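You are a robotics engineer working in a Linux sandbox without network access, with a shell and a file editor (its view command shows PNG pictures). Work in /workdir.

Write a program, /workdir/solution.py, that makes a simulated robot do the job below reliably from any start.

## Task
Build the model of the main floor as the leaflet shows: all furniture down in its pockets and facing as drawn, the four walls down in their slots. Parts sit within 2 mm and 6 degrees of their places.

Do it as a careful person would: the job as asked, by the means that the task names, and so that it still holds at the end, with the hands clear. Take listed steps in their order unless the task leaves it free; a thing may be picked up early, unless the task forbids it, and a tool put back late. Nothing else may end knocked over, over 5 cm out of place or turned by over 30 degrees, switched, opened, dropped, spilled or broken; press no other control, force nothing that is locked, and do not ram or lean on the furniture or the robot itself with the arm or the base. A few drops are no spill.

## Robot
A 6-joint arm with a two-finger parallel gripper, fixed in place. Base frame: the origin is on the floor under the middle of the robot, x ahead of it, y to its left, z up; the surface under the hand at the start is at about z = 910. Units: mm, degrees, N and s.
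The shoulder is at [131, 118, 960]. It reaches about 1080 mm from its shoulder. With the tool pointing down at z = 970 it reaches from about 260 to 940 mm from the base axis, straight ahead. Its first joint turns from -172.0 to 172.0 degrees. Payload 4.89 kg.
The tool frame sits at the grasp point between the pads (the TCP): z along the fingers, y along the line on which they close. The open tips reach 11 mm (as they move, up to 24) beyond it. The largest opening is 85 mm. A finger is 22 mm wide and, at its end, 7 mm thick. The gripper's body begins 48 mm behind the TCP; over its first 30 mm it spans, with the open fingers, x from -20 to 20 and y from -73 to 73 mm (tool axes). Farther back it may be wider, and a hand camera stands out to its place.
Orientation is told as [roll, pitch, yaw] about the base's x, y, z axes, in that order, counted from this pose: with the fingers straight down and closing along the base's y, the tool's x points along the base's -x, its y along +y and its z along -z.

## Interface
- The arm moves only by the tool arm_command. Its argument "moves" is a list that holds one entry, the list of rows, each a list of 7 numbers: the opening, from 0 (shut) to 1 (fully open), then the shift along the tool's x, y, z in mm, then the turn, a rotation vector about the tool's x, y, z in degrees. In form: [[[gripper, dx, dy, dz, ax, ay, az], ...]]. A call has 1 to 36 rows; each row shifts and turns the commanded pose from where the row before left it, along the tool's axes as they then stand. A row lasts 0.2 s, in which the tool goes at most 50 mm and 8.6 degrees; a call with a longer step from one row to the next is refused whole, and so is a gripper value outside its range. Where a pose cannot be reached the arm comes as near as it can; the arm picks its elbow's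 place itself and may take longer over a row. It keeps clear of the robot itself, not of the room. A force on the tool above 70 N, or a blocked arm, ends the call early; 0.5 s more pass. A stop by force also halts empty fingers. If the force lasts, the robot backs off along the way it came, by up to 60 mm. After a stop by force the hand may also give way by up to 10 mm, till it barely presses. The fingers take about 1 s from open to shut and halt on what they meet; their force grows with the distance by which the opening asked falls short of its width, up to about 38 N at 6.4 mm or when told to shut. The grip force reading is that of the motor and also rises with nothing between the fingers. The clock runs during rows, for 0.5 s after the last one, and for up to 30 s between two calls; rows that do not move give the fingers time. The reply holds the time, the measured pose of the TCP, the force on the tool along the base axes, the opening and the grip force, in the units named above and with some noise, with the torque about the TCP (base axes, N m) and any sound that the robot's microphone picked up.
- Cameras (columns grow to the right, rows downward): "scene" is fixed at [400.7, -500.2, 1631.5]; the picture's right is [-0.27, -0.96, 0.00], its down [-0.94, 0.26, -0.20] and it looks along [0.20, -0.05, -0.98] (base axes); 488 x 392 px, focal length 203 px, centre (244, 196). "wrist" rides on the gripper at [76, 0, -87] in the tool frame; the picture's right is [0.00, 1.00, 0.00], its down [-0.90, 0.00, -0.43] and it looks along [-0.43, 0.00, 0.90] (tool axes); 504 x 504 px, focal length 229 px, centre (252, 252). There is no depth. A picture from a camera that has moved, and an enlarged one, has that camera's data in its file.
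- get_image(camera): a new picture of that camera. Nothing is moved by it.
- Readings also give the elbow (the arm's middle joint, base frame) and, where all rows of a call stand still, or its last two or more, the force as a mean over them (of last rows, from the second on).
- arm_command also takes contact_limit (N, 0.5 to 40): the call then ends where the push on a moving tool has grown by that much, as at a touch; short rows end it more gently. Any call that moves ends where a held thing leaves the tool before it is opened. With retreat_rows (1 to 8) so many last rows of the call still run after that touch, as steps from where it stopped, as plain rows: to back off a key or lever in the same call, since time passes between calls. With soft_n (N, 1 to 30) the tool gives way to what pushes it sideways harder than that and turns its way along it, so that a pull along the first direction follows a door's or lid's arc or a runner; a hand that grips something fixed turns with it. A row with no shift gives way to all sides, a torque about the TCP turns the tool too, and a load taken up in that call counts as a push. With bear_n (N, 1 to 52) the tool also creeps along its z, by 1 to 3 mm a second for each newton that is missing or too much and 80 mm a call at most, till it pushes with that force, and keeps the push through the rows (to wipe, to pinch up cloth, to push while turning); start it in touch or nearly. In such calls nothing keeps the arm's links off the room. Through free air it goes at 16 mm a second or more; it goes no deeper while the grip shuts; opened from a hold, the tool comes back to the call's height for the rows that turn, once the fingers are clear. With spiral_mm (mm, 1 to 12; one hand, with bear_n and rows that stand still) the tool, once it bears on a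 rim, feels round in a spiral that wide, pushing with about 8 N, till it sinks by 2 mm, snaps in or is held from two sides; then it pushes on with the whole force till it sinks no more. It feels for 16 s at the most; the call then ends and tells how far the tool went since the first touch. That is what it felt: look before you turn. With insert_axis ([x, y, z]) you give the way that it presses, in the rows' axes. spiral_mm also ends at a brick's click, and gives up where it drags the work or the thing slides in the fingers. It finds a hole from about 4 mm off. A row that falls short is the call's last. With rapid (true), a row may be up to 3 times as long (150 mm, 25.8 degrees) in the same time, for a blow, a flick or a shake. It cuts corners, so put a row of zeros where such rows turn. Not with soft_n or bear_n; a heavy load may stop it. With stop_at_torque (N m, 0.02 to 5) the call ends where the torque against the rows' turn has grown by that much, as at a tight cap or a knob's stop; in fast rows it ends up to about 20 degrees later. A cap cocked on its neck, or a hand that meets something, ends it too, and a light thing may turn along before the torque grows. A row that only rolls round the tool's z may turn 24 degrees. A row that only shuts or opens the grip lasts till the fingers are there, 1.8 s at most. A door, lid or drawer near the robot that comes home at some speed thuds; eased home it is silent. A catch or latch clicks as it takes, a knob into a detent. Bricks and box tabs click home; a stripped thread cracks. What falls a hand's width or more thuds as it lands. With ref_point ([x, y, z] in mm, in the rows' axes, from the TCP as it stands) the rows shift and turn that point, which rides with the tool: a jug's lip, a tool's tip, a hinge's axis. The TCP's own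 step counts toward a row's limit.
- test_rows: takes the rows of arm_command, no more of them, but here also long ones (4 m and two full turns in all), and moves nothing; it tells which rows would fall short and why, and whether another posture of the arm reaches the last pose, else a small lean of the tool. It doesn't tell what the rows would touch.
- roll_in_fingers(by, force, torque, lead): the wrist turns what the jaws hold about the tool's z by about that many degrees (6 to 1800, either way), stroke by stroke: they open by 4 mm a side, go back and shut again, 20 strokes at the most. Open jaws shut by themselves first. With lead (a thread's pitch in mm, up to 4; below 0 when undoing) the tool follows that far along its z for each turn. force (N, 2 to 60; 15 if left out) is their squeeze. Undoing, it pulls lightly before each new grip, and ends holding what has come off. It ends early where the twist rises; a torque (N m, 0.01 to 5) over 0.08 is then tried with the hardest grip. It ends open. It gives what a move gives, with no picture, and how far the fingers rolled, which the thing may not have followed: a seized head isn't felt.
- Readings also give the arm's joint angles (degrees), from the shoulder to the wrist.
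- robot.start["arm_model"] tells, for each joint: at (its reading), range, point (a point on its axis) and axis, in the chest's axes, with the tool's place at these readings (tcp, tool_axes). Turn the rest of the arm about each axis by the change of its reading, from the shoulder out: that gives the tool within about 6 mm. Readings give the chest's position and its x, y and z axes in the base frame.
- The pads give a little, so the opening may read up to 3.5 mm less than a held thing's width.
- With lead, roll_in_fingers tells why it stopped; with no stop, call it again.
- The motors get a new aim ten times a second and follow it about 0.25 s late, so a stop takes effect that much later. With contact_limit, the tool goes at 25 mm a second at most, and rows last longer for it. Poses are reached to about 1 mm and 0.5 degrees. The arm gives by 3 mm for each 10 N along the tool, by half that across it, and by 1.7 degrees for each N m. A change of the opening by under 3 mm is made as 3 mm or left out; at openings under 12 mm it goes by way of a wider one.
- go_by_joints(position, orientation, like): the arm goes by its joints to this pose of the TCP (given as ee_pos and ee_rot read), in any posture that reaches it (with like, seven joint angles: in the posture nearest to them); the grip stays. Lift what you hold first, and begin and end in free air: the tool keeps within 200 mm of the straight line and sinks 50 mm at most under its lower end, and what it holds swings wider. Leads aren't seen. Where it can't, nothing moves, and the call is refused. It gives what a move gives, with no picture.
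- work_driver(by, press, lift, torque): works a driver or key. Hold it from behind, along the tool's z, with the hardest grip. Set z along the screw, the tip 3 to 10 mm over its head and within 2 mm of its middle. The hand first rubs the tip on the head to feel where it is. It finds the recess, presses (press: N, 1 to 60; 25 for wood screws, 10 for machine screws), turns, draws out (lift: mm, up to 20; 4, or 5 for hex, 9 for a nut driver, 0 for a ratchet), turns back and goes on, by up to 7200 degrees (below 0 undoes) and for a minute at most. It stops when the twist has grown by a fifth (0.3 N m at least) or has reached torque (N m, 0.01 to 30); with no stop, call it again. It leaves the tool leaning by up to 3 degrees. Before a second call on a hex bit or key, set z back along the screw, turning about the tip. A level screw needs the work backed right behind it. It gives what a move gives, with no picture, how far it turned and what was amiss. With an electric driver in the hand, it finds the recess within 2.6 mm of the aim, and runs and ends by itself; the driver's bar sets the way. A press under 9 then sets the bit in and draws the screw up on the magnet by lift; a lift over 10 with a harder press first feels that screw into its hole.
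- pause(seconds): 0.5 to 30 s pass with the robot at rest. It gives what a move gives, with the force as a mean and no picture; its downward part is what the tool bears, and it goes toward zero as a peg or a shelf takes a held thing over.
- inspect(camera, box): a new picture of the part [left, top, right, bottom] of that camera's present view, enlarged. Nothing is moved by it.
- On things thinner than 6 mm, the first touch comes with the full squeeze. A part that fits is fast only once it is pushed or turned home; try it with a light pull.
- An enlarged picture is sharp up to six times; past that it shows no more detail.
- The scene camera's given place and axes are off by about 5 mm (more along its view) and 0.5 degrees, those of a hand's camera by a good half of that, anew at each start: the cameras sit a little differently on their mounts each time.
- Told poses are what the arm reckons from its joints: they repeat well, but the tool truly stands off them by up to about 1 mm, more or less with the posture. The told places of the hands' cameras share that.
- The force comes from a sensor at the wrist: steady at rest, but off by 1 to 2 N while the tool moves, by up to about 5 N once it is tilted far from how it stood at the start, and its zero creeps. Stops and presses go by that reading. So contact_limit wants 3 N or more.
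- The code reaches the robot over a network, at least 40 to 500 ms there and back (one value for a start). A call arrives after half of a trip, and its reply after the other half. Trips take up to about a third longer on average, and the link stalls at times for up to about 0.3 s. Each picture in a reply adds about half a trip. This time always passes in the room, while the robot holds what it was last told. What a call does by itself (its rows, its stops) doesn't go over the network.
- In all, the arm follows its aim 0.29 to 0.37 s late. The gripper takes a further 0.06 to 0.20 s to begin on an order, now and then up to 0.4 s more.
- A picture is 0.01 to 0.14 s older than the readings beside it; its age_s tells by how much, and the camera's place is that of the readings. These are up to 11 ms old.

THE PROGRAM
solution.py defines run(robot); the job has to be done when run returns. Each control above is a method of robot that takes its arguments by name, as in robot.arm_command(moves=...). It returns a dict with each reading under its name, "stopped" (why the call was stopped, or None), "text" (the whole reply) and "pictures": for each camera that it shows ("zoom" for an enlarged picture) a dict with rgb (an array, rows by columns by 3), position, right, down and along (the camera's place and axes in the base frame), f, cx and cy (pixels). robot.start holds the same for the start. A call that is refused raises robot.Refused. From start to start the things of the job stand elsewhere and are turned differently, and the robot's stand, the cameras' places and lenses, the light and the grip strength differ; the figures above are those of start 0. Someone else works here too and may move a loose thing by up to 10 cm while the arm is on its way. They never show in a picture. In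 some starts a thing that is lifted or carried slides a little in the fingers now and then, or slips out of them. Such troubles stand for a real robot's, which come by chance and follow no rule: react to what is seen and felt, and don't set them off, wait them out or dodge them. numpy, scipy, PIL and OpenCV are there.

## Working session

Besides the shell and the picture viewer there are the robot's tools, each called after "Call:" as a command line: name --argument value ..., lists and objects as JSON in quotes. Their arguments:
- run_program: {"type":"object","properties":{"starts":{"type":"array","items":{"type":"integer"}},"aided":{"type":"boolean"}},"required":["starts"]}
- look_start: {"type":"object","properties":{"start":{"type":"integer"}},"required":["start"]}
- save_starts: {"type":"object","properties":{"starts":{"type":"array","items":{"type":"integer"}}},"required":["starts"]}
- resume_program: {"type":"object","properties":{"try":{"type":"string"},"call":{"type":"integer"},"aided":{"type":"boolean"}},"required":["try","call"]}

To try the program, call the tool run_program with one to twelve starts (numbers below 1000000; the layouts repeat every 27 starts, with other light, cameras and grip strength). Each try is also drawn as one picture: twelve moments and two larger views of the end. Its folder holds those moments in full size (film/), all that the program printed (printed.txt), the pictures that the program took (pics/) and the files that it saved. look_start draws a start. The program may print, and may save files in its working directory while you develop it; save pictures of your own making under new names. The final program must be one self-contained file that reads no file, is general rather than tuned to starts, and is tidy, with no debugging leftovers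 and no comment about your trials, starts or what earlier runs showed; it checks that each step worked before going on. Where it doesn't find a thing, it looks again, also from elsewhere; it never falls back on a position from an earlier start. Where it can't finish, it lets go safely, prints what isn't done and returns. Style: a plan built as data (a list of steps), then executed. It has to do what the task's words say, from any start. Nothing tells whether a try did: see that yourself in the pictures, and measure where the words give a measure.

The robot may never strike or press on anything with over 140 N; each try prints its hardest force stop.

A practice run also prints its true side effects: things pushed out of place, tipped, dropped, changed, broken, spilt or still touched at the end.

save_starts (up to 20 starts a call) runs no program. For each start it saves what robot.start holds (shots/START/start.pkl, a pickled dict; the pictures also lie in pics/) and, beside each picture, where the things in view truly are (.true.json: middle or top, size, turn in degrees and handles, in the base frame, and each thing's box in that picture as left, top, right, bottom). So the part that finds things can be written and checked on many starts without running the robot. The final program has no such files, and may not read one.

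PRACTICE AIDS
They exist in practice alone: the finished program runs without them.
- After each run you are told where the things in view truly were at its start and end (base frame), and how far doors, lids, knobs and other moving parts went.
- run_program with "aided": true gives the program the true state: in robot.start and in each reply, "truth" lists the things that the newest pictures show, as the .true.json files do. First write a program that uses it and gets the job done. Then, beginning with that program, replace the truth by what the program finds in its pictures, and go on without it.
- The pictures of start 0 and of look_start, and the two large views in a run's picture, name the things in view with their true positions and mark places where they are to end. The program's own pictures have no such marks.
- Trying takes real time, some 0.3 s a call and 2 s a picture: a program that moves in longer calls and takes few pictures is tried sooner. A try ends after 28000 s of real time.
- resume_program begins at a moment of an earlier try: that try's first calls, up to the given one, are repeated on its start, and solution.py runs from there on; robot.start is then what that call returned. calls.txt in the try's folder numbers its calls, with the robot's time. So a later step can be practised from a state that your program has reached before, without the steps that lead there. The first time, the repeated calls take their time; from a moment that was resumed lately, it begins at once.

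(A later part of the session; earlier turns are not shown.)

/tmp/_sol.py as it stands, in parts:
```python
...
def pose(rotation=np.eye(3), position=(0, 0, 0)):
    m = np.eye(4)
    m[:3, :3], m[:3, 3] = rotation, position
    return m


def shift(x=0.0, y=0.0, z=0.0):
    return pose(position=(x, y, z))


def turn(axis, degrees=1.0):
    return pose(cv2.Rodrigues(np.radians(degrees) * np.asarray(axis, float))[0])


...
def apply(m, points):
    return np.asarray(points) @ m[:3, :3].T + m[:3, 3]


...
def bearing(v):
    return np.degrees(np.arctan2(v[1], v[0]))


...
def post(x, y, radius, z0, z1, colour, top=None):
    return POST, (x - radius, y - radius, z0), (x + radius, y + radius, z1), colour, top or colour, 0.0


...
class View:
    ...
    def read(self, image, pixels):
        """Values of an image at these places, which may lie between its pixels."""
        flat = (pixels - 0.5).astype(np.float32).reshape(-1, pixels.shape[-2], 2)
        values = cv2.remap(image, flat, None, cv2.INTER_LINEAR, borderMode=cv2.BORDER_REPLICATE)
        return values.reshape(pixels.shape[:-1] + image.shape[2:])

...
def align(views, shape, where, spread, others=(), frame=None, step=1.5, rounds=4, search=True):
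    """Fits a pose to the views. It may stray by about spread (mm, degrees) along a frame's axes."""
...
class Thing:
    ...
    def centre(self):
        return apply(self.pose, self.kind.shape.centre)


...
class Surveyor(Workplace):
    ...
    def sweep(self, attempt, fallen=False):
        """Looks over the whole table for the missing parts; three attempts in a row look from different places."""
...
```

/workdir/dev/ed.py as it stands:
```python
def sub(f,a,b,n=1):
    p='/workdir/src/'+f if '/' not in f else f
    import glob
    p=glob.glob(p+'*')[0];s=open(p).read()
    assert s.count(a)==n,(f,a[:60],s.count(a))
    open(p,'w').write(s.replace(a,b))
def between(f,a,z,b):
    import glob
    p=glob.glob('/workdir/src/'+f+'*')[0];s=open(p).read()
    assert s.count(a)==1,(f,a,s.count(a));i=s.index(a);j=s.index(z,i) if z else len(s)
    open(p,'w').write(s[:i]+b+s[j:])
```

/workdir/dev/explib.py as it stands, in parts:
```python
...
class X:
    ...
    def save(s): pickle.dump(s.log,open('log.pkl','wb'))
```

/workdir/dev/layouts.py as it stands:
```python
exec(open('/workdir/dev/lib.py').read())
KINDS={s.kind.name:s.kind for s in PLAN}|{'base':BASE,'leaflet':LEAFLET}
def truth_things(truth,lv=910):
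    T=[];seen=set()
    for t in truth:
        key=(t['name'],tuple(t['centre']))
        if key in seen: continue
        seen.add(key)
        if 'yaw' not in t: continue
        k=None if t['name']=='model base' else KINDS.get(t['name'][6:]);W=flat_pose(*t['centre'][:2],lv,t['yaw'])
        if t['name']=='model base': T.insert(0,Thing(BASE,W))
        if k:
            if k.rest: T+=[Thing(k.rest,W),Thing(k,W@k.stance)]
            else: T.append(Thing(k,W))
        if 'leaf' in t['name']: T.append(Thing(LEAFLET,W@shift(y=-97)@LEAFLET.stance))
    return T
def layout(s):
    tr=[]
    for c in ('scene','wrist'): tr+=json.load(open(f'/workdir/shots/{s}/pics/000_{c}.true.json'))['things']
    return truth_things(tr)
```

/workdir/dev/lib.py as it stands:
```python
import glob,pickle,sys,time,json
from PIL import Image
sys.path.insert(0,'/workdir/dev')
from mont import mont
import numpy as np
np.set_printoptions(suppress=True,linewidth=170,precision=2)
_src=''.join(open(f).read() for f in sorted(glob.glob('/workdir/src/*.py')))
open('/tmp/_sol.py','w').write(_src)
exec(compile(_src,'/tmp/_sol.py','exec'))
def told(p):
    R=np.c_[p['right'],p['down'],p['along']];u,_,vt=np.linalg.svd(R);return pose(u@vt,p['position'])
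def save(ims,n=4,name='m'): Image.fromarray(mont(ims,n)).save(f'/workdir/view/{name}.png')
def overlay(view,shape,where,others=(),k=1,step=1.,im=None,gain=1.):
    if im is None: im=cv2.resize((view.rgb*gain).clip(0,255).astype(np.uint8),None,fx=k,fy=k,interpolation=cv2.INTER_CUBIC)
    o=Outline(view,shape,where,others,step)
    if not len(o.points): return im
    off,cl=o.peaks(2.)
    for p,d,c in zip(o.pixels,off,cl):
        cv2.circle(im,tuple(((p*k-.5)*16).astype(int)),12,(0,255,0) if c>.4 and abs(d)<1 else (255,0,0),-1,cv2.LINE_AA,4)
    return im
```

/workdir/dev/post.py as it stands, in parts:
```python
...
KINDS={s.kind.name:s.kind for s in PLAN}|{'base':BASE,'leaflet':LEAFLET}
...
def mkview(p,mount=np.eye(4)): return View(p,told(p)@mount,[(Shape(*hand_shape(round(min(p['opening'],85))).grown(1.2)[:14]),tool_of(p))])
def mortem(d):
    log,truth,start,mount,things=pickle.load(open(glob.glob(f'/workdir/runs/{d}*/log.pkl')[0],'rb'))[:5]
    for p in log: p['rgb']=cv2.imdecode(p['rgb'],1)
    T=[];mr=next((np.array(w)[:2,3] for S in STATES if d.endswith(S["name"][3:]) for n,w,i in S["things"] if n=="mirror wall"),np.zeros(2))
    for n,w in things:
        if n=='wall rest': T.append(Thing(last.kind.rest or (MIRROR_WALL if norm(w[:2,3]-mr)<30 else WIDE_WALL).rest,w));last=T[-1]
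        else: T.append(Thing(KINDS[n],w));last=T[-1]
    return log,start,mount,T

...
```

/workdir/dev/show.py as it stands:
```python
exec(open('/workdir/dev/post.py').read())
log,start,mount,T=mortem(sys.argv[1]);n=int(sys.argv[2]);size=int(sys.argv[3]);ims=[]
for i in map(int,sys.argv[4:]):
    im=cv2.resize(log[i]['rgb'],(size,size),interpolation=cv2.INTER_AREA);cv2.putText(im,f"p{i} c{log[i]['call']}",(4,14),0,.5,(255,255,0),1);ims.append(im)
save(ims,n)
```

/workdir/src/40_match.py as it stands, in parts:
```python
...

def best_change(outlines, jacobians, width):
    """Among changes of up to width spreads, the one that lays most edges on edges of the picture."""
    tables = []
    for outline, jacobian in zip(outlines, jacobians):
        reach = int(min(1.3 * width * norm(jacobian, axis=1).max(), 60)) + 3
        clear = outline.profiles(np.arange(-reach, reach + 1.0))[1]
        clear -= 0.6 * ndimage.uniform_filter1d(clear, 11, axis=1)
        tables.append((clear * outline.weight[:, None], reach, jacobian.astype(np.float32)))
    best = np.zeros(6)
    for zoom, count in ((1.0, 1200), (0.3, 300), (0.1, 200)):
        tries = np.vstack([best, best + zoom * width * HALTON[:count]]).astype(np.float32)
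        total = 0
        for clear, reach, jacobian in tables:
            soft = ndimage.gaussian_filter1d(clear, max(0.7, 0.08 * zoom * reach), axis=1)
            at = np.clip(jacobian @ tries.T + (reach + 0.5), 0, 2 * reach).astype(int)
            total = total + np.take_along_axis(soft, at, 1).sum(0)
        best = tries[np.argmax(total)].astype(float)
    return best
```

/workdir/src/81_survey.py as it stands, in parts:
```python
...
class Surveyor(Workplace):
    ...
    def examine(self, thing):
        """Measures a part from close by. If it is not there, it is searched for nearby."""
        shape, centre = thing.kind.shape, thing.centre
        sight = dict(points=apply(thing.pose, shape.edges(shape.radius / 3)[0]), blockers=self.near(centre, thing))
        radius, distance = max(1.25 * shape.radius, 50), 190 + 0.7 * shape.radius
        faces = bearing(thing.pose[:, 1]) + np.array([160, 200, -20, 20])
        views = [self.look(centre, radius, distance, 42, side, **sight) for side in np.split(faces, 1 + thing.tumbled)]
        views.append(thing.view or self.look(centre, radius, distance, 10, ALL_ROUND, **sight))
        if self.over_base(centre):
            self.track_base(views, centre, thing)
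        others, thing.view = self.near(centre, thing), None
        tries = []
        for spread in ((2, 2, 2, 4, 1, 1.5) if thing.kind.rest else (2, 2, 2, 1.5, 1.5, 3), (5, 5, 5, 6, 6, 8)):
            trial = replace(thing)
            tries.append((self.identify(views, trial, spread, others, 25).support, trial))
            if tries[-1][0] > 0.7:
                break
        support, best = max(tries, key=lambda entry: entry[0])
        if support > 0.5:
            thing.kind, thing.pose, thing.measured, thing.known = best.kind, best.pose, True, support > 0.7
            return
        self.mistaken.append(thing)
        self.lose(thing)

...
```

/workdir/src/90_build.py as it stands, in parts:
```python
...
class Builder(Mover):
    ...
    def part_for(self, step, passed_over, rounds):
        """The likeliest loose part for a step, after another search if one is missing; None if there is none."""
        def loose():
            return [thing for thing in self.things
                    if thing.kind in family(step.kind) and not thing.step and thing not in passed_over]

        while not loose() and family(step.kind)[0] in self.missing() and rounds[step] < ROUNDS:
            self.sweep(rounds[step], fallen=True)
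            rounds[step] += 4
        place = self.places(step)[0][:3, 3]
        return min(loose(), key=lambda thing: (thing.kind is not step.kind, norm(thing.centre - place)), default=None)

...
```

Call:
run_program --starts '[1,3,7,10,14,19]' --aided true

```text
start 1: the program ran to its end; ended at 1941 s after 651 calls; force stops 0; side effects: none; picture: runs/030_start1/film.png
truly, at the start (base frame, mm): model base middle [660.0, -84.0, 920.0], turned -91.0 degrees; model sink counter middle [491.0, 305.0, 935.0], turned 175.0 degrees; model range middle [786.0, 222.0, 935.0], turned -151.0 degrees; model fridge middle [691.0, -490.0, 947.0], turned 112.0 degrees; model island middle [815.0, 342.0, 931.0], turned 84.0 degrees; model dining table middle [680.0, 331.0, 928.0], turned 62.0 degrees; model chair middle [779.0, -581.0, 931.0], turned 147.0 degrees; model chair middle [915.0, 23.0, 931.0], turned 82.0 degrees; model chair middle [909.0, 341.0, 931.0], turned 18.0 degrees; model sofa middle [963.0, -452.0, 929.0], turned -130.0 degrees; model lamp table middle [503.0, -258.0, 933.0], turned 142.0 degrees; model mirror wall middle [841.0, -142.0, 977.0], turned -86.0 degrees; model cupboard wall middle [847.0, 83.0, 977.0], turned -102.0 degrees; model wide window wall middle [632.0, 232.0, 977.0], turned -7.0 degrees; model three window wall middle [615.0, -376.0, 977.0], turned -1.0 degrees; wall rest middle [615.0, -376.0, 920.0], turned -1.0 degrees
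truly, at the end (base frame, mm): model base middle [660.0, -84.0, 920.0], turned -91.0 degrees; model sink counter middle [680.0, 104.0, 949.0], turned -1.0 degrees; model range middle [718.0, 56.0, 949.0], turned -91.0 degrees; model fridge middle [715.0, 3.0, 961.0], turned -91.0 degrees; model island middle [633.0, 16.0, 945.0], turned -91.0 degrees; model dining table middle [660.0, -92.0, 942.0], turned -1.0 degrees; model chair middle [661.0, -52.0, 945.0], turned -1.0 degrees; model chair middle [660.0, -131.0, 945.0], turned 179.0 degrees; model chair middle [701.0, -92.0, 945.0], turned -91.0 degrees; model chair middle [621.0, -91.0, 945.0], turned 89.0 degrees; model sofa middle [681.0, -223.0, 943.0], turned -91.0 degrees; model coffee table middle [658.0, -201.0, 935.0], turned -91.0 degrees; model lamp table middle [714.0, -147.0, 947.0], turned 179.0 degrees; model mirror wall middle [734.0, -155.0, 979.0], turned -91.0 degrees; model cupboard wall middle [737.0, 47.0, 979.0], turned -91.0 degrees; model wide window wall middle [665.0, 122.0, 979.0], turned 179.0 degrees
[0 p0 169s] survey edge [ -0.88 242.  ] level 911.2 n=22 missing []
[216 p89 689s] feel_in timeout
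   [210] taps [5.9, 5.8, 5.8, 5.8, 5.8, 5.8, 5.8] False
[227 p91 750s] feel_in timeout
   [221] taps [6.7, 6.7, 6.6, 6.5, 6.6, 6.6, 6.4] False
[238 p93 811s] feel_in timeout
   [232] taps [6.2, 6.2, 6.0, 6.0, 5.9, 5.9, 6.2] False
chair: it did not go in
[281 p109 935s] plan lean 20 w20 tw0 cost 0.8+0.5+0.5 STAGE
[317 p122 1016s] plan lean 10 w20 tw0 cost 0.5+0.6+0.5 STAGE
   [393] taps [5.2, -0.6, -0.9] True
[460 p176 1369s] straighten mirror wall
   [515] LET GO wide window wall row 0/6
   [515] STOP the held thing left the tool (practice) [0.3 0.1 2.1]
wide window wall: it slipped out of the fingers
[528 p198 1553s] plan lean 26 w6 tw50 cost 9.3+9.0+0.6 STAGE
wide window wall: the fingers did not close on it
[540 p202 1597s] plan lean 23 w6 tw58 cost 13.3+13.2+0.6 STAGE
[556 p204 1650s] feel_in stopped in row 3: it sank and bears agai
   [550] taps [13.8, 14.0, 13.7, 12.9, 14.0, 12.9, -1.1] True
[547 p203 1650s] stand_in ok
[594 p216 1763s] straighten wide window wall
peak MB 571

start 3: the program ran to its end; ended at 1477 s after 522 calls; force stops 0; side effects: none; picture: runs/030_start3/film.png
truly, at the start (base frame, mm): model base middle [535.0, -25.0, 920.0], turned -124.0 degrees; model sink counter middle [655.0, 466.0, 935.0], turned -121.0 degrees; model range middle [404.0, 410.0, 935.0], turned -13.0 degrees; model fridge middle [954.0, -354.0, 947.0], turned 82.0 degrees; model island middle [788.0, 366.0, 931.0], turned 117.0 degrees; model dining table middle [676.0, 366.0, 928.0], turned -120.0 degrees; model chair middle [680.0, -435.0, 931.0], turned -159.0 degrees; model chair middle [511.0, 345.0, 931.0], turned -137.0 degrees; model chair middle [425.0, 294.0, 931.0], turned -26.0 degrees; model sofa middle [773.0, -374.0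, 929.0], turned 2.0 degrees; model coffee table middle [598.0, -426.0, 921.0], turned -55.0 degrees; model lamp table middle [658.0, -516.0, 933.0], turned -86.0 degrees; model mirror wall middle [793.0, -128.0, 977.0], turned -93.0 degrees; model cupboard wall middle [802.0, 85.0, 977.0], turned -83.0 degrees; model wide window wall middle [700.0, 264.0, 977.0], turned 18.0 degrees; model three window wall middle [588.0, -334.0, 977.0], turned 23.0 degrees
truly, at the end (base frame, mm): model base middle [536.0, -25.0, 920.0], turned -124.0 degrees; model sink counter middle [656.0, 120.0, 949.0], turned -34.0 degrees; model range middle [662.0, 58.0, 949.0], turned -125.0 degrees; model fridge middle [629.0, 17.0, 961.0], turned -125.0 degrees; model island middle [568.0, 75.0, 945.0], turned -124.0 degrees; model dining table middle [532.0, -32.0, 942.0], turned -125.0 degrees; model chair middle [509.0, -65.0, 945.0], turned 146.0 degrees; model chair middle [564.0, -55.0, 945.0], turned -124.0 degrees; model chair middle [499.0, -9.0, 945.0], turned 55.0 degrees; model chair middle [554.0, 1.0, 945.0], turned -34.0 degrees; model sofa middle [477.0, -152.0, 943.0], turned -124.0 degrees; model lamp table middle [546.0, -107.0, 947.0], turned -34.0 degrees; model mirror wall middle [558.0, -125.0, 979.0], turned -124.0 degrees; model cupboard wall middle [672.0, 42.0, 979.0], turned -124.0 degrees; model wide window wall middle [654.0, 144.0, 979.0], turned -34.0 degrees; model three window wall middle [421.0, -197.0, 979.0], turned -34.0 degrees
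[0 p0 170s] survey edge [  0.05 188.  ] level 910.3 n=22 missing []
   [115] taps [4.9, 4.7, 4.3, 2.0, 1.6] True
   [422] LET GO wide window wall row 1/16
   [422] STOP the held thing left the tool (practice) [0.8 0.6 0.7]
wide window wall: the arm did not get there: the held thing left the tool (practice)
[428 p168 1235s] stand_in ok
[438 p170 1253s] examine 0 0.31/425 wide window wall [ 705.  266. 1004.] yaw 18 up 1.00
   [461] rim 3.2
[511 p197 1469s] review wide window wall
peak MB 576

start 7: the program ran to its end; ended at 1457 s after 541 calls; force stops 0; side effects: none; picture: runs/030_start7/film.png
truly, at the start (base frame, mm): model base middle [689.0, -59.0, 920.0], turned -88.0 degrees; model sink counter middle [753.0, 390.0, 935.0], turned -94.0 degrees; model range middle [620.0, 408.0, 935.0], turned 39.0 degrees; model fridge middle [478.0, -176.0, 947.0], turned -97.0 degrees; model island middle [815.0, 301.0, 931.0], turned -80.0 degrees; model dining table middle [533.0, 351.0, 928.0], turned -11.0 degrees; model chair middle [449.0, -296.0, 931.0], turned 148.0 degrees; model chair middle [976.0, -204.0, 931.0], turned 178.0 degrees; model chair middle [533.0, -16.0, 931.0], turned 8.0 degrees; model chair middle [480.0, 231.0, 931.0], turned 93.0 degrees; model sofa middle [919.0, -499.0, 929.0], turned 157.0 degrees; model coffee table middle [559.0, -315.0, 921.0], turned 39.0 degrees; model lamp table middle [771.0, -454.0, 933.0], turned -171.0 degrees; model mirror wall middle [849.0, -221.0, 977.0], turned -87.0 degrees; model cupboard wall middle [827.0, 5.0, 977.0], turned -92.0 degrees; model wide window wall middle [703.0, 225.0, 977.0], turned 32.0 degrees
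truly, at the end (base frame, mm): model base middle [689.0, -59.0, 920.0], turned -88.0 degrees; model sink counter middle [701.0, 129.0, 949.0], turned 2.0 degrees; model range middle [742.0, 82.0, 949.0], turned -88.0 degrees; model fridge middle [741.0, 30.0, 961.0], turned -88.0 degrees; model island middle [657.0, 39.0, 945.0], turned -88.0 degrees; model dining table middle [690.0, -68.0, 942.0], turned -88.0 degrees; model chair middle [651.0, -69.0, 945.0], turned 92.0 degrees; model chair middle [692.0, -107.0, 945.0], turned -178.0 degrees; model chair middle [730.0, -66.0, 945.0], turned -88.0 degrees; model chair middle [689.0, -28.0, 945.0], turned 1.0 degrees; model sofa middle [717.0, -197.0, 943.0], turned -88.0 degrees; model coffee table middle [692.0, -177.0, 935.0], turned -89.0 degrees; model lamp table middle [745.0, -119.0, 947.0], turned -88.0 degrees; model mirror wall middle [766.0, -128.0, 979.0], turned -88.0 degrees; model cupboard wall middle [760.0, 75.0, 979.0], turned -88.0 degrees; model wide window wall middle [685.0, 147.0, 979.0], turned 2.0 degrees
[0 p0 144s] survey edge [ -0.44 239.  ] level 911.0 n=22 missing []
[216 p93 568s] plan lean 20 w20 tw0 cost 0.8+0.9+0.5 STAGE
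[402 p163 1074s] straighten mirror wall
   [457] LET GO wide window wall row 7/11
   [457] STOP the held thing left the tool (practice) [-0.4  0.2 -0.4]
wide window wall: it slipped out of the fingers
   [481] rim 2.6
peak MB 569

start 10: the program ran to its end; ended at 1764 s after 638 calls; force stops 0; side effects: none; picture: runs/030_start10/film.png
truly, at the start (base frame, mm): model base middle [690.0, -80.0, 920.0], turned -89.0 degrees; model sink counter middle [694.0, 387.0, 935.0], turned 119.0 degrees; model range middle [590.0, 298.0, 935.0], turned 20.0 degrees; model fridge middle [498.0, -193.0, 947.0], turned -140.0 degrees; model island middle [872.0, 295.0, 931.0], turned -91.0 degrees; model dining table middle [563.0, 186.0, 928.0], turned 91.0 degrees; model chair middle [861.0, -427.0, 931.0], turned 89.0 degrees; model chair middle [561.0, -381.0, 931.0], turned -34.0 degrees; model chair middle [806.0, 352.0, 931.0], turned -105.0 degrees; model chair middle [762.0, 278.0, 931.0], turned 96.0 degrees; model sofa middle [1003.0, -384.0, 929.0], turned -56.0 degrees; model coffee table middle [676.0, -478.0, 921.0], turned -176.0 degrees; model lamp table middle [571.0, -465.0, 933.0], turned 100.0 degrees; model mirror wall middle [859.0, -191.0, 977.0], turned -87.0 degrees; model cupboard wall middle [950.0, -35.0, 977.0], turned -108.0 degrees; model wide window wall middle [738.0, 196.0, 977.0], turned -8.0 degrees
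truly, at the end (base frame, mm): model base middle [690.0, -80.0, 920.0], turned -89.0 degrees; model sink counter middle [706.0, 108.0, 949.0], turned 1.0 degrees; model range middle [457.0, 271.0, 935.0], turned -27.0 degrees; model fridge middle [742.0, 8.0, 961.0], turned -89.0 degrees; model island middle [660.0, 20.0, 945.0], turned -89.0 degrees; model dining table middle [690.0, -88.0, 942.0], turned 91.0 degrees; model chair middle [691.0, -128.0, 945.0], turned -179.0 degrees; model chair middle [731.0, -87.0, 945.0], turned -90.0 degrees; model chair middle [651.0, -89.0, 945.0], turned 91.0 degrees; model chair middle [690.0, -47.0, 945.0], turned 1.0 degrees; model sofa middle [714.0, -218.0, 943.0], turned -89.0 degrees; model coffee table middle [690.0, -197.0, 935.0], turned 91.0 degrees; model lamp table middle [745.0, -141.0, 947.0], turned 91.0 degrees; model mirror wall middle [766.0, -149.0, 979.0], turned -89.0 degrees; model cupboard wall middle [763.0, 53.0, 979.0], turned -89.0 degrees; model wide window wall middle [690.0, 126.0, 979.0], turned 0.0 degrees
[0 p0 162s] survey edge [ -0.15 287.  ] level 911.5 n=22 missing []
[84 p39 237s] search missing ['range']
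[90 p42 277s] search missing ['range']
[74 p34 277s] examine 0 0.48/1021 range [590. 299. 937.] yaw 20 up 1.00
[124 p59 344s] search missing ['range']
[158 p76 433s] search missing ['range']
[188 p90 523s] search missing ['range']
[222 p107 599s] search missing ['range']
   [261] taps [5.8, 0.7, 0.5] True
[420 p187 1074s] plan lean 30 w36 tw0 cost 3.0+2.6+0.8 STAGE
   [446] taps [5.3, -0.7, -0.7] True
   [555] LET GO wide window wall row 0/5
   [555] STOP the held thing left the tool (practice) [ 0.9 -0.6  0. ]
wide window wall: the arm did not get there: the held thing left the tool (practice)
[559 p235 1439s] stand_in ok
Not done: the range of step 2 is not in its place.
peak MB 657

start 14: the program ran to its end; ended at 1603 s after 552 calls; force stops 0; side effects: none; picture: runs/030_start14/film.png
truly, at the start (base frame, mm): model base middle [363.0, -466.0, 920.0], turned 54.0 degrees; model sink counter middle [559.0, -101.0, 935.0], turned -114.0 degrees; model range middle [669.0, -233.0, 935.0], turned -174.0 degrees; model fridge middle [4.0, -872.0, 947.0], turned -122.0 degrees; model island middle [764.0, -388.0, 931.0], turned -171.0 degrees; model dining table middle [829.0, -304.0, 928.0], turned -61.0 degrees; model chair middle [94.0, -613.0, 931.0], turned -170.0 degrees; model chair middle [89.0, -704.0, 931.0], turned 116.0 degrees; model chair middle [688.0, -150.0, 931.0], turned -59.0 degrees; model chair middle [758.0, -196.0, 931.0], turned 28.0 degrees; model sofa middle [137.0, -842.0, 929.0], turned -153.0 degrees; model coffee table middle [289.0, -980.0, 921.0], turned 43.0 degrees; model lamp table middle [1.0, -588.0, 933.0], turned 55.0 degrees; model mirror wall middle [512.0, -709.0, 977.0], turned -136.0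 degrees; model cupboard wall middle [633.0, -507.0, 977.0], turned -147.0 degrees; model wide window wall middle [620.0, -321.0, 977.0], turned -61.0 degrees
truly, at the end (base frame, mm): model base middle [363.0, -467.0, 920.0], turned 54.0 degrees; model sink counter middle [239.0, -609.0, 949.0], turned 144.0 degrees; model range middle [234.0, -547.0, 949.0], turned 54.0 degrees; model fridge middle [268.0, -506.0, 961.0], turned 54.0 degrees; model island middle [328.0, -565.0, 945.0], turned 54.0 degrees; model dining table middle [367.0, -460.0, 942.0], turned -126.0 degrees; model chair middle [334.0, -436.0, 945.0], turned 54.0 degrees; model chair middle [343.0, -492.0, 945.0], turned 144.0 degrees; model chair middle [390.0, -427.0, 945.0], turned -36.0 degrees; model chair middle [398.0, -483.0, 945.0], turned -126.0 degrees; model sofa middle [425.0, -341.0, 943.0], turned 55.0 degrees; model coffee table middle [432.0, -371.0, 935.0], turned 54.0 degrees; model lamp table middle [354.0, -384.0, 947.0], turned 55.0 degrees; model mirror wall middle [343.0, -365.0, 979.0], turned 54.0 degrees; model cupboard wall middle [224.0, -530.0, 979.0], turned 54.0 degrees; model wide window wall middle [241.0, -632.0, 979.0], turned -36.0 degrees
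[0 p0 164s] survey edge [-45. 206.] level 910.1 n=22 missing []
[324 p132 881s] plan lean 40 w36 tw0 cost 3.4+0.9+0.9 STAGE
   [466] LET GO three window wall row 20/36
   [466] STOP the held thing left the tool (practice) [-0.3 -0.3  0.9]
three window wall: it slipped out of the fingers
[479 p185 1357s] plan lean 21 w6 tw58 cost 14.3+10.8+0.5 STAGE
   [488] taps [13.8, -0.2, -0.2] True
[485 p186 1393s] stand_in ok
[506 p193 1433s] search missing ['wide window wall']
[496 p188 1485s] examine 0 0.40/577 three window wall [ 618. -318.  995.] yaw -62 up 0.06
peak MB 580

start 19: the program ran to its end; ended at 1649 s after 577 calls; force stops 0; side effects: none; picture: runs/030_start19/film.png
truly, at the start (base frame, mm): model base middle [626.0, -124.0, 920.0], turned -83.0 degrees; model sink counter middle [758.0, 324.0, 935.0], turned 145.0 degrees; model range middle [513.0, 330.0, 935.0], turned 155.0 degrees; model fridge middle [776.0, -482.0, 947.0], turned -90.0 degrees; model island middle [389.0, 120.0, 931.0], turned -26.0 degrees; model dining table middle [732.0, 202.0, 928.0], turned -93.0 degrees; model chair middle [868.0, -535.0, 931.0], turned 78.0 degrees; model chair middle [501.0, 200.0, 931.0], turned -90.0 degrees; model chair middle [867.0, -81.0, 931.0], turned 143.0 degrees; model sofa middle [891.0, -254.0, 929.0], turned 85.0 degrees; model mirror wall middle [790.0, -223.0, 977.0], turned -88.0 degrees; model cupboard wall middle [835.0, 21.0, 977.0], turned -104.0 degrees; model wide window wall middle [622.0, 162.0, 977.0], turned 19.0 degrees; model three window wall middle [663.0, -413.0, 977.0], turned -3.0 degrees; wall rest middle [622.0, 162.0, 920.0], turned 19.0 degrees; wall rest middle [790.0, -223.0, 920.0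], turned -88.0 degrees
truly, at the end (base frame, mm): model base middle [626.0, -124.0, 920.0], turned -83.0 degrees; model range middle [664.0, 22.0, 949.0], turned -83.0 degrees; model fridge middle [669.0, -31.0, 961.0], turned -83.0 degrees; model island middle [584.0, -28.0, 945.0], turned -83.0 degrees; model dining table middle [628.0, -132.0, 942.0], turned -83.0 degrees; model chair middle [633.0, -171.0, 945.0], turned -172.0 degrees; model chair middle [588.0, -138.0, 945.0], turned 97.0 degrees; model chair middle [667.0, -126.0, 945.0], turned -83.0 degrees; model chair middle [623.0, -92.0, 945.0], turned 8.0 degrees; model sofa middle [667.0, -259.0, 943.0], turned -82.0 degrees; model coffee table middle [640.0, -241.0, 935.0], turned 98.0 degrees; model lamp table middle [688.0, -179.0, 947.0], turned -172.0 degrees; model mirror wall middle [709.0, -184.0, 979.0], turned -83.0 degrees; model cupboard wall middle [683.0, 16.0, 979.0], turned -83.0 degrees; model wide window wall middle [602.0, 80.0, 979.0], turned 7.0 degrees; model three window wall middle [655.0, -328.0, 979.0], turned -173.0 degrees
truly, parts that move: middle island unit drawer slides from 0 (shut) to 475 (open) mm: 0 at the start, 0 to 0 on the way, 0 at the end
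[0 p0 169s] survey edge [ -0.36 188.  ] level 911.8 n=22 missing []
   [93] taps [3.1, 3.1, 3.2, 3.2, 3.2, 3.1, 3.1, 3.1, 3.0, 2.9] True
   [119] STOP stopped in row 8: the held thing left the tool; the commanded pose is now the measured one [ 0.4 -0.2  0.3]
sink counter: it slipped out of the fingers
   [142] taps [5.0, 0.4, 0.4] True
   [171] taps [4.5, 4.3, 4.0, -1.0] True
[207 p80 591s] feel_in stopped in row 3: it sank and bears agai
   [201] taps [5.4, 5.0, 4.9, 5.5, 5.6, 4.9, 5.2] False
[218 p82 621s] feel_in stopped in row 3: it sank and bears agai
   [212] taps [5.1, 5.1, 5.7, 5.1, 5.7, 5.3, 5.5] False
[229 p84 657s] feel_in stopped in row 3: it sank and bears agai
   [223] taps [5.1, 4.9, 5.4, 5.4, 5.3, 4.8, -0.7] True
[239 p88 675s] plan lean 10 w20 tw0 cost 0.5+0.7+0.7 STAGE
[392 p145 1085s] feel_in stopped in row 3: it sank and bears agai
   [386] taps [5.6, 5.6, 5.7, 5.6, 5.5, 5.6, -1.2] True
   [529] LET GO three window wall row 0/6
   [529] STOP the held thing left the tool (practice) [ 0.5 -0.7 -0.8]
three window wall: it slipped out of the fingers
   [554] rim 3.6
peak MB 568
```

```bash
cd /workdir; grep -h "examine . .* range" runs/02[2789]*/full.txt runs/030*/full.txt | awk '{print $5,$6,($8=="off"?"off":"")}' | tr '\n' ';'; echo; for k in fridge sink island dining chair lamp sofa coffee mirror cupboard wide three; do echo -n "$k: "; grep -h "examine . [0-9./]* $k" runs/02[2789]*/full.txt runs/030*/full.txt | awk '{split($6,a,"/");print a[1]}' | sort -n | head -9 | tr '\n' ' '; echo; done; sed -n 67,74p src/30_models.py; python3 dev/show.py 030_start10 3 400 34 35
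```

```text
1 0.64/951 ;1 0.60/676 off;0 0.10/539 off;0 0.18/966 off;1 0.67/1012 ;1 0.64/805 off;1 0.68/829 ;1 0.73/922 ;1 0.81/954 ;1 0.51/1069 ;1 0.67/890 off;1 0.59/998 ;1 0.68/741 off;1 0.73/948 ;1 0.73/878 ;1 0.61/679 off;1 0.71/959 ;1 0.66/781 off;1 0.61/1045 ;1 0.69/801 off;1 0.64/1062 ;1 0.55/795 off;1 0.60/1062 ;1 0.66/778 off;1 0.62/1056 ;1 0.78/627 off;1 0.62/1039 ;1 0.67/787 off;1 0.67/952 ;1 0.59/1039 ;1 0.66/634 off;1 0.64/872 ;1 0.59/738 off;1 0.71/812 ;1 0.66/870 off;1 0.66/1109 ;1 0.63/735 off;1 0.72/884 ;1 0.62/743 off;1 0.65/918 ;1 0.62/726 off;1 0.75/890 ;1 0.69/858 off;1 0.70/829 ;1 0.69/717 off;1 0.51/1052 ;1 0.56/743 off;1 0.73/960 ;1 0.75/672 off;1 0.63/825 ;1 0.63/830 off;1 0.74/1032 ;1 0.59/724 off;0 0.48/1021 ;1 0.74/838 ;1 0.64/751 off;1 0.74/891 ;1 0.65/743 off;1 0.62/1103 ;1 0.64/707 off;1 0.65/1092 ;1 0.65/836 off;
fridge: 0.13 0.15 0.18 0.52 0.53 0.53 0.61 0.61 0.61 
sink: 0.68 0.72 0.72 0.76 0.76 0.77 0.77 0.77 0.78 
island: 0.06 0.52 0.54 0.66 0.67 0.68 0.68 0.68 0.69 
dining: 0.56 0.58 0.58 0.61 0.61 0.62 0.62 0.62 0.63 
chair: 0.42 0.45 0.49 0.49 0.52 0.55 0.56 0.56 0.56 
lamp: 0.35 0.62 0.64 0.64 0.66 0.68 0.69 0.69 0.70 
sofa: 0.07 0.58 0.66 0.67 0.68 0.69 0.69 0.69 0.69 
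coffee: 0.06 0.40 0.50 0.50 0.53 0.53 0.53 0.55 0.57 
mirror: 0.14 0.18 0.61 0.66 0.69 0.71 0.71 0.75 0.77 
cupboard: 0.31 0.33 0.35 0.66 0.67 0.72 0.72 0.72 0.73 
wide: 0.20 0.31 0.31 0.32 0.36 0.59 0.71 0.74 0.75 
three: 0.40 0.44 0.60 0.62 0.63 0.67 0.67 0.70 0.70 
RANGE = Kind("range", Shape(
    plinth(64, 24), box(-32, -12, -12, 12, 6, 40, CREAM), box(18, 32, -12, 12, 6, 40, CREAM),
    box(-32, -12, -12, 12, 40, 42.1, STONE, STONE_TOP), box(18, 32, -12, 12, 40, 42.1, STONE, STONE_TOP),
    box(-12, 18, -12, 12, 6, 42, METAL, METAL_TOP), box(-11, 17, -11, 9, 42, 42.3, BLACK),
    box(-12, 18, 9, 12, 42, 51, METAL, METAL_TOP), front_print(-8, 14, 18, 32.5, -12.2, BLACK)),
    [(x, 0, 30, Y, 24) for x in (3, -15, 18)] + [(0, 0, 30, X, 64), (0, 0, 12, X, 64)]
    + [(x, 0, 12, Y, 24) for x in (0, -18, 18)])
FRIDGE = Kind("fridge", Shape(
```

View /workdir/view/m.png

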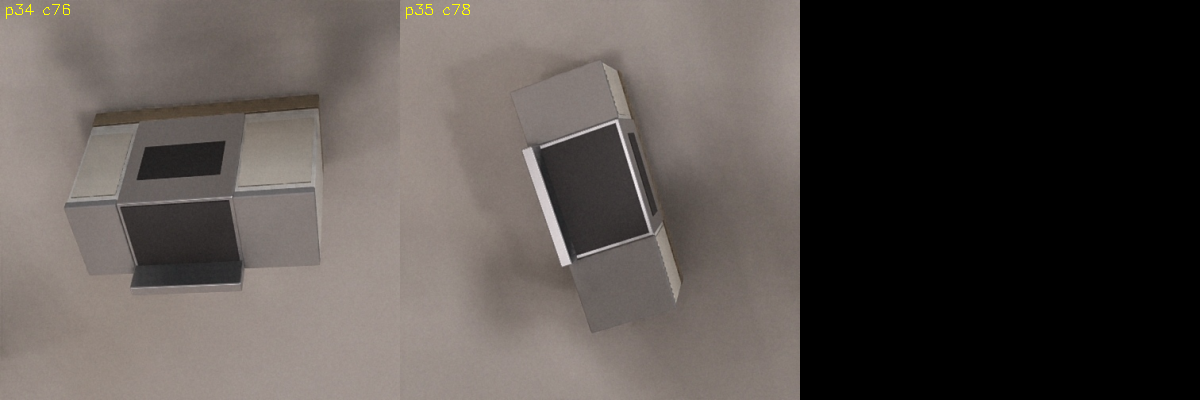

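```bash
cd /workdir; cat > dev/x1.py <<'EOF'
exec(open('/workdir/dev/post.py').read())
import re
for d in sorted(p.split('/')[-2] for p in glob.glob('/workdir/runs/0[23]*/log.pkl'))[int(sys.argv[1])::2]:
    if d<'022': continue
    L=re.findall(r'p(\d+) \d+s\] examine (\d) ([\d.]+)/(\d+) ([a-z ]+) \[\s*(\S+)\s+(\S+)\s+(\S+)\] yaw (\S+) up (\S+)',open(f'/workdir/runs/{d}/full.txt').read())
    L=[l for l in L if float(l[2])<.6 and float(l[9])>.98]
    if not L: continue
    log,start,mount,T=mortem(d);lv=T[0].pose[2,3]
    for p,ok,s,n,name,x,y,z,yaw,up in L:
        K=KINDS[name];p=int(p);R=turn(Z,float(yaw));W=shift(*(np.array([float(x),float(y),float(z)])-apply(R,K.shape.centre)))@R
        views=[mkview(q,mount) for q in log[p:p+2]];others=[(K.rest.shape,W@inv(K.stance))] if K.rest else []
        if views[1].f<0: continue
        st=K.shape.radius/25;m=align(views,K.shape,W,(2,2,2,1.5,1.5,3),others,W,st)
        each=[align([v],K.shape,m.pose,(.5,.5,.5,.3,.3,.3),others,m.pose,st) for v in views]
        print(d,p,name,ok,s,'joint %.2f'%m.support,'each',[(round(float(e.support),2),int(e.count)) for e in each],flush=True)
EOF
export OMP_NUM_THREADS=1; (timeout 570 python3 dev/x1.py 0  > /tmp/o1.txt 2>&1 & timeout 570 python3 dev/x1.py 1 > /tmp/o2.txt 2>&1; wait); cat /tmp/o1.txt /tmp/o2.txt | sort -k5,6 | cut -c1-110; grep -h "examine 0" runs/02[2789]*/full.txt runs/030*/full.txt | cut -d']' -f2- | sort -k3 | tail -22
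```

```text
                                                                                                              
                                                                                                              
    L=re.findall(r'p(\d+) \d+s\] examine (\d) ([\d.]+)/(\d+) ([a-z ]+) \[\s*(\S+)\s+(\S+)\s+(\S+)\] yaw (\S+) 
    L=re.findall(r'p(\d+) \d+s\] examine (\d) ([\d.]+)/(\d+) ([a-z ]+) \[\s*(\S+)\s+(\S+)\s+(\S+)\] yaw (\S+) 
022_start0 309 mirror wall 0 0.14 joint 0.43 each [(0.27, 145), (0.64, 104)]
022_start15 49 range 1 0.51 joint 0.77 each [(0.81, 534), (0.75, 303)]
022_start11 125 chair 1 0.59 joint 0.64 each [(0.7, 295), (0.78, 138)]
022_start29 34 range 1 0.59 joint 0.59 each [(0.65, 591), (0.64, 422)]
022_start0 163 mirror wall 1 0.18 joint 0.38 each [(0.44, 172), (0.87, 77)]
022_start15 132 lamp table 1 0.35 joint 0.69 each [(0.8, 208), (0.65, 157)]
  File "/workdir/dev/x1.py", line 5, in <module>
  File "/workdir/dev/x1.py", line 5, in <module>
Traceback (most recent call last):
Traceback (most recent call last):
FileNotFoundError: [Errno 2] No such file or directory: '/workdir/runs/023_start29/full.txt'
FileNotFoundError: [Errno 2] No such file or directory: '/workdir/runs/024_start4/full.txt'
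 examine 0 0.06/563 island [ 764. -388.  931.] yaw -171 up 1.00
 examine 0 0.06/682 coffee table [ 551. -628.  920.] yaw 21 up 1.00
 examine 0 0.07/573 sofa [ 428. -840.  929.] yaw 179 up 1.00
 examine 0 0.10/539 range off -0.0 0.0 0.0 0.0 0.0 0.0
 examine 0 0.13/302 fridge [ 671. -775.  948.] yaw -89 up -1.00
 examine 0 0.14/206 mirror wall [ 560. -484.  983.] yaw 45 up 1.00
 examine 0 0.15/396 fridge off 0.0 -0.0 0.0 0.0 0.0 0.0
 examine 0 0.18/271 fridge [ 731. -736.  946.] yaw -179 up -1.00
 examine 0 0.18/966 range off 1.2 -7.0 7.5 -0.4 0.5 -9.1
 examine 0 0.20/482 wide window wall [836. -22. 982.] yaw -88 up 0.97
 examine 0 0.31/203 cupboard wall [ 814. -171.  998.] yaw 92 up 1.00
 examine 0 0.31/425 wide window wall [ 705.  266. 1004.] yaw 18 up 1.00
 examine 0 0.31/457 wide window wall [636. 222. 989.] yaw 179 up 1.00
 examine 0 0.32/286 wide window wall [635. 222. 989.] yaw 180 up 1.00
 examine 0 0.33/207 cupboard wall off 0.5 -0.0 -0.4 0.0 0.0 -0.0
 examine 0 0.35/281 cupboard wall off -4.0 -0.2 5.2 -0.1 -0.1 0.1
 examine 0 0.36/307 wide window wall [636. 222. 992.] yaw -0 up 1.00
 examine 0 0.40/577 three window wall [ 618. -318.  995.] yaw -62 up 0.06
 examine 0 0.44/478 three window wall [ 655. -332.  930.] yaw 151 up 0.27
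 examine 0 0.48/1021 range [590. 299. 937.] yaw 20 up 1.00
```

```bash
cd /workdir; sed -i "s/    if d<'022': continue/    if d<'027': continue/" dev/x1.py; export OMP_NUM_THREADS=1; (timeout 570 python3 dev/x1.py 0  > /tmp/o1.txt 2>&1 & timeout 570 python3 dev/x1.py 1 > /tmp/o2.txt 2>&1; wait); cat /tmp/o1.txt /tmp/o2.txt | cut -c1-110; grep -B1 -A3 "examine 0 0.[34]" runs/030*/full.txt | cut -c10-150
```

```text
027_start56 285 wide window wall 0 0.36 joint 0.42 each [(0.29, 204), (0.71, 109)]
027_start56 342 wide window wall 0 0.31 joint 0.42 each [(0.29, 219), (0.7, 128)]
027_start56 373 wide window wall 0 0.32 joint 0.29 each [(0.25, 222), (0.37, 121)]
028_start62 56 range 1 0.59 joint 0.61 each [(0.67, 601), (0.61, 467)]
028_start73 103 chair 1 0.56 joint 0.60 each [(0.7, 281), (0.69, 195)]
028_start73 111 chair 1 0.45 joint 0.69 each [(0.71, 296), (0.66, 177)]
028_start73 128 chair 1 0.58 joint 0.46 each [(0.54, 292), (0.43, 206)]
028_start73 164 coffee table 0 0.06 joint 0.07 each [(0.07, 509), (0.08, 244)]
028_start73 169 coffee table 1 0.40 joint 0.63 each [(0.66, 478), (0.77, 222)]
029_start5 42 fridge 1 0.53 joint 0.64 each [(0.78, 396), (0.51, 198)]
029_start5 68 range 1 0.51 joint 0.51 each [(0.65, 590), (0.56, 466)]
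029_start5 105 dining table 1 0.58 joint 0.54 each [(0.69, 206), (0.74, 111)]
029_start5 123 chair 1 0.56 joint 0.56 each [(0.58, 287), (0.71, 173)]
029_start5 132 chair 1 0.42 joint 0.60 each [(0.67, 295), (0.67, 139)]
029_start5 227 wide window wall 1 0.59 joint 0.65 each [(0.65, 223), (0.69, 55)]
029_start9 114 chair 1 0.56 joint 0.65 each [(0.74, 270), (0.79, 180)]
029_start9 153 coffee table 1 0.53 joint 0.68 each [(0.74, 479), (0.77, 212)]
030_start10 34 range 0 0.48 joint 0.47 each [(0.61, 573), (0.56, 451)]
027_start75 282 cupboard wall 0 0.31 joint 0.27 each [(0.18, 164), (0.37, 165)]
028_start64 74 chair 1 0.52 joint 0.66 each [(0.73, 277), (0.71, 151)]
028_start64 83 chair 1 0.49 joint 0.54 each [(0.66, 282), (0.72, 190)]
028_start68 25 fridge 1 0.52 joint 0.66 each [(0.77, 221), (0.53, 146)]
028_start68 55 island 0 0.06 joint 0.06 each [(0.07, 377), (0.06, 142)]
029_start0 25 fridge 1 0.53 joint 0.63 each [(0.68, 413), (0.72, 236)]
029_start0 124 sofa 0 0.07 joint 0.07 each [(0.07, 340), (0.08, 300)]
029_start0 141 coffee table 1 0.59 joint 0.58 each [(0.7, 482), (0.64, 254)]
030_start3 170 wide window wall 0 0.31 joint 0.32 each [(0.13, 202), (0.6, 122)]
start10/full.txt-[90 p42 277s] search missing ['range']
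start10/full.txt:[74 p34 277s] examine 0 0.48/1021 range [590. 299. 937.] yaw 20 up 1.00
start10/full.txt-[124 p59 344s] search missing ['range']
start10/full.txt-[158 p76 433s] search missing ['range']
start10/full.txt-[188 p90 523s] search missing ['range']

start14/full.txt-[512 p196 1485s] search missing []
start14/full.txt:[496 p188 1485s] examine 0 0.40/577 three window wall [ 618. -318.  995.] yaw -62 up 0.06
start14/full.txt-[512 p196 1505s] examine 1 0.67/596 three window wall [ 625. -331.  982.] yaw -46 up 0.00
start14/full.txt-[518 p199 1506s] plan lean 30 w6 tw0 cost 6.9+0.9+0.5 
start14/full.txt-   [529] rim ok -1.0

start3/full.txt-[446 p174 1253s] search missing []
start3/full.txt:[438 p170 1253s] examine 0 0.31/425 wide window wall [ 705.  266. 1004.] yaw 18 up 1.00
start3/full.txt-[446 p174 1258s] examine 1 0.81/322 wide window wall [714. 269. 977.] yaw 18 up 1.00
start3/full.txt-[450 p176 1259s] plan lean 0 w6 tw0 cost 0.0+0.5+0.6 
start3/full.txt-   [457 p177] in hand 0.2 -0.5 -1.9 0.0 -0.3 -0.0
```

```bash
cd /workdir; python3 - <<'EOF'
exec(open('/workdir/dev/ed.py').read())
sub('40','''def best_change(''','''def support_apart(views, shape, where, others):
    """The support for a pose when each view may be a little off, as the arm's told poses are."""
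    matches = [align([view], shape, where, (0.5, 0.5, 0.5, 0.3, 0.3, 0.3), others, where, shape.radius / 25)
               for view in views]
    return np.average([match.support for match in matches], weights=[match.count + 1 for match in matches])


def best_change(''')
sub('81','''        if support > 0.5:
            thing.kind''','''        if support > 0.5 or support > 0.36 and support_apart(views, *best.body, others) > 0.53:
            thing.kind''')
sub('90','''            self.sweep(rounds[step], fallen=True)
''','''            self.sweep(rounds[step], fallen=True)
            self.mistaken = []
''')
EOF
grep -B9 -A14 "chair: it did not" runs/030_start1/full.txt | cut -c1-130; echo; sed -n '/\[171\]/,/STAGE/p' runs/030_start19/full.txt | cut -c1-130; python3 dev/show.py 030_start1 8 165 82 83 84 85 86 87 88 89 90 91 92 93 94 95 96 97; cp view/m.png view/m2.png;  python3 dev/show.py 030_start19 8 165 73 74 75 76 77 78 79 80 81 82 83 84 85 86 87 88; python3 -c "
from PIL import Image;import numpy as np
Image.fromarray(np.vstack([np.array(Image.open(f'/workdir/view/{n}.png')) for n in ('m2','m')])).save('/workdir/view/m.png')"
```

```text
[193 p81 596s] examine 1 0.70/377 chair off -0.2 -0.0 0.7 -0.4 -0.3 -0.5
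[195 p82 603s] examine 1 0.74/474 chair [ 642. -466.  932.] yaw 71 up 1.00
[199 p84 603s] plan lean 1 w20 tw0 cost 0.0+0.5+0.8 
[216 p89 689s] feel_in timeout
   [210] taps [5.9, 5.8, 5.8, 5.8, 5.8, 5.8, 5.8] False
[227 p91 750s] feel_in timeout
   [221] taps [6.7, 6.7, 6.6, 6.5, 6.6, 6.6, 6.4] False
[238 p93 811s] feel_in timeout
   [232] taps [6.2, 6.2, 6.0, 6.0, 5.9, 5.9, 6.2] False
chair: it did not go in
   [242 p93] in hand 1.1 -0.2 -1.8 0.0 -0.7 -0.0
[250 p96 850s] examine 1 0.63/490 chair [479. 342. 932.] yaw 120 up 1.00
[252 p97 851s] plan lean 1 w20 tw0 cost 0.0+0.5+0.8 
   [263 p100] in hand 1.4 -0.4 -2.3 0.1 -0.9 -0.0
   [264] taps ok [1.9, 1.9] True
[269 p103 910s] examine 1 0.72/387 chair off -0.7 -1.1 -1.0 0.1 0.0 0.2
[277 p107 932s] examine 1 0.62/426 chair [ 779. -580.  931.] yaw 147 up 1.00
[281 p109 935s] plan lean 20 w20 tw0 cost 0.8+0.5+0.5 STAGE
[293 p112 957s] examine 1 0.62/473 chair [ 599. -536.  932.] yaw 119 up 1.00
[295 p113 958s] plan lean 1 w20 tw0 cost 0.0+0.7+0.9 
   [306] taps ok [1.0, 1.0] True
[311 p119 1007s] examine 1 0.49/318 chair off 0.1 -0.7 -0.7 0.3 -0.3 0.0
[313 p120 1012s] examine 1 0.70/416 chair [909. 343. 931.] yaw 18 up 1.00
[317 p122 1016s] plan lean 10 w20 tw0 cost 0.5+0.6+0.5 STAGE

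   [171] taps [4.5, 4.3, 4.0, -1.0] True
[178 p69 517s] examine 1 0.72/610 island off -0.5 0.1 -0.1 0.2 0.3 0.1
[186 p73 536s] examine 1 0.65/307 dining table [732. 202. 930.] yaw 92 up 1.00
[190 p75 537s] plan lean 1 w48 tw0 cost 0.0+0.5+0.5 
[207 p80 591s] feel_in stopped in row 3: it sank and bears agai
   [201] taps [5.4, 5.0, 4.9, 5.5, 5.6, 4.9, 5.2] False
[218 p82 621s] feel_in stopped in row 3: it sank and bears agai
   [212] taps [5.1, 5.1, 5.7, 5.1, 5.7, 5.3, 5.5] False
[229 p84 657s] feel_in stopped in row 3: it sank and bears agai
   [223] taps [5.1, 4.9, 5.4, 5.4, 5.3, 4.8, -0.7] True
[233 p85 664s] examine 1 0.81/275 dining table off 0.4 -0.2 -0.3 0.3 -0.3 0.3
[235 p86 672s] examine 1 0.70/418 chair [867. -81. 933.] yaw 143 up 1.00
[239 p88 675s] plan lean 10 w20 tw0 cost 0.5+0.7+0.7 STAGE
```

View /workdir/view/m.png

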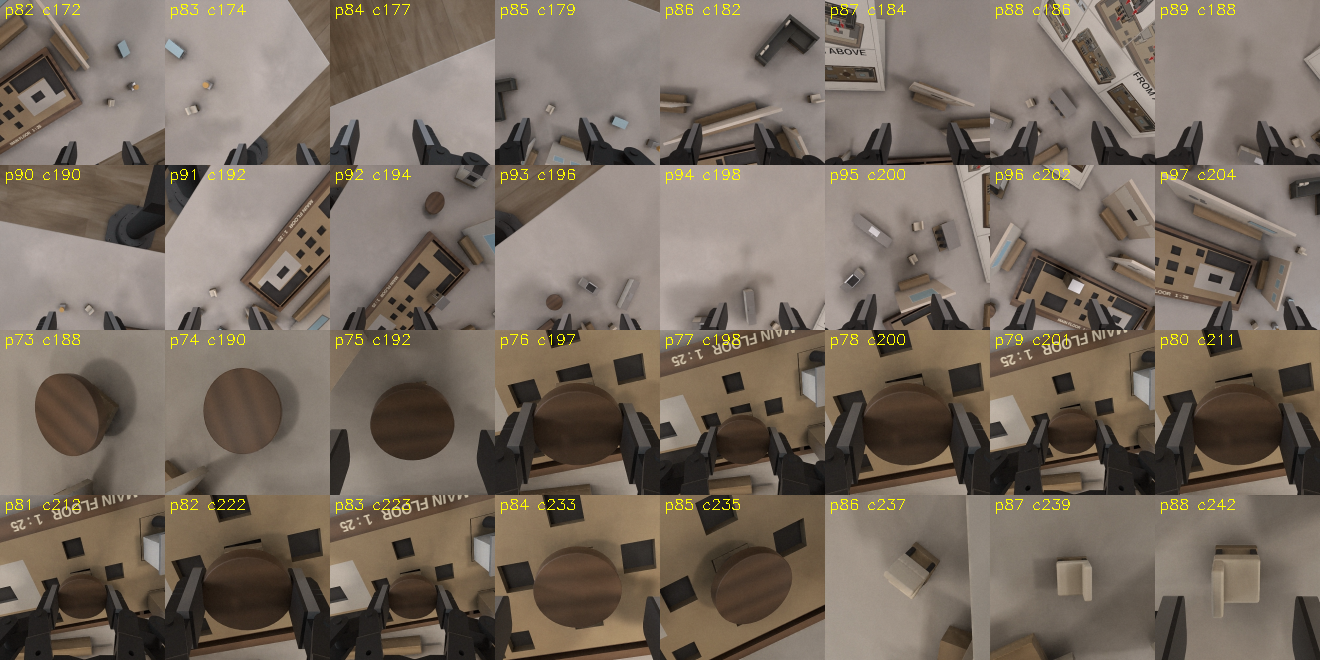

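```bash
cd /workdir; sed -i "s#glob.glob(f'/workdir/runs/{d}\*/log.pkl')\[0\]#sorted(glob.glob(f'/workdir/runs/{d}*/log.pkl'),key=len)[0]#g" dev/post.py; cat > dev/x2.py <<'EOF'
exec(open('/workdir/dev/post.py').read());exec(open('/workdir/dev/layouts.py').read().split('\n',1)[1])
import re,os
E=collections.defaultdict(list)
for d in sorted(p.split('/')[-2] for p in glob.glob('/workdir/runs/0[23]*/full.txt')):
    if d<'027': continue
    T=layout(int(d.split('start')[1])%27)
    for p,ok,s,n,name,x,y,z,yaw,up in re.findall(r'p(\d+) \d+s\] examine (1) ([\d.]+)/(\d+) ([a-z ]+) \[\s*(\S+)\s+(\S+)\s+(\S+)\] yaw (\S+) up (\S+)',open(f'/workdir/runs/{d}/full.txt').read()):
        for t in T:
            if t.kind.name==name and norm(t.centre[:2]-(float(x),float(y)))<4:
                e=(float(yaw)-bearing(t.pose[:,0])+45)%90-45;E[name].append((round(e),d,p))
for k,v in E.items(): print(k,collections.Counter(e for e,_,_ in v).most_common(),[x for x in v if abs(x[0])>1][:8])
EOF
python3 dev/x2.py; python3 dev/show.py 030_start1 6 220 82 83 84 85 86 87 88 89 90 91 92 93
```

```text
fridge [(0, 18), (1, 2), (-1, 1)] []
range [(0, 17), (1, 3), (-1, 1)] []
sink counter [(0, 18), (-1, 2), (1, 2)] []
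island [(0, 20), (1, 1), (-1, 1)] []
dining table [(0, 9), (1, 4), (-1, 2), (-3, 2), (5, 2), (2, 2), (-2, 1)] [(-3, '027_start61', '64'), (5, '028_start73', '80'), (2, '029_start0', '64'), (-2, '029_start12', '98'), (-3, '030_start1', '64'), (5, '030_start19', '73'), (2, '030_start3', '64')]
chair [(0, 73), (-1, 7), (1, 3)] []
lamp table [(0, 14), (1, 4)] []
sofa [(0, 18), (1, 4)] []
coffee table [(0, 13), (-1, 4), (1, 2)] []
mirror wall [(0, 20), (-1, 2)] []
cupboard wall [(0, 21), (1, 1), (-43, 1)] [(-43, '029_start5', '212')]
wide window wall [(0, 24), (-1, 2)] []
three window wall [(0, 5), (1, 2)] []
```

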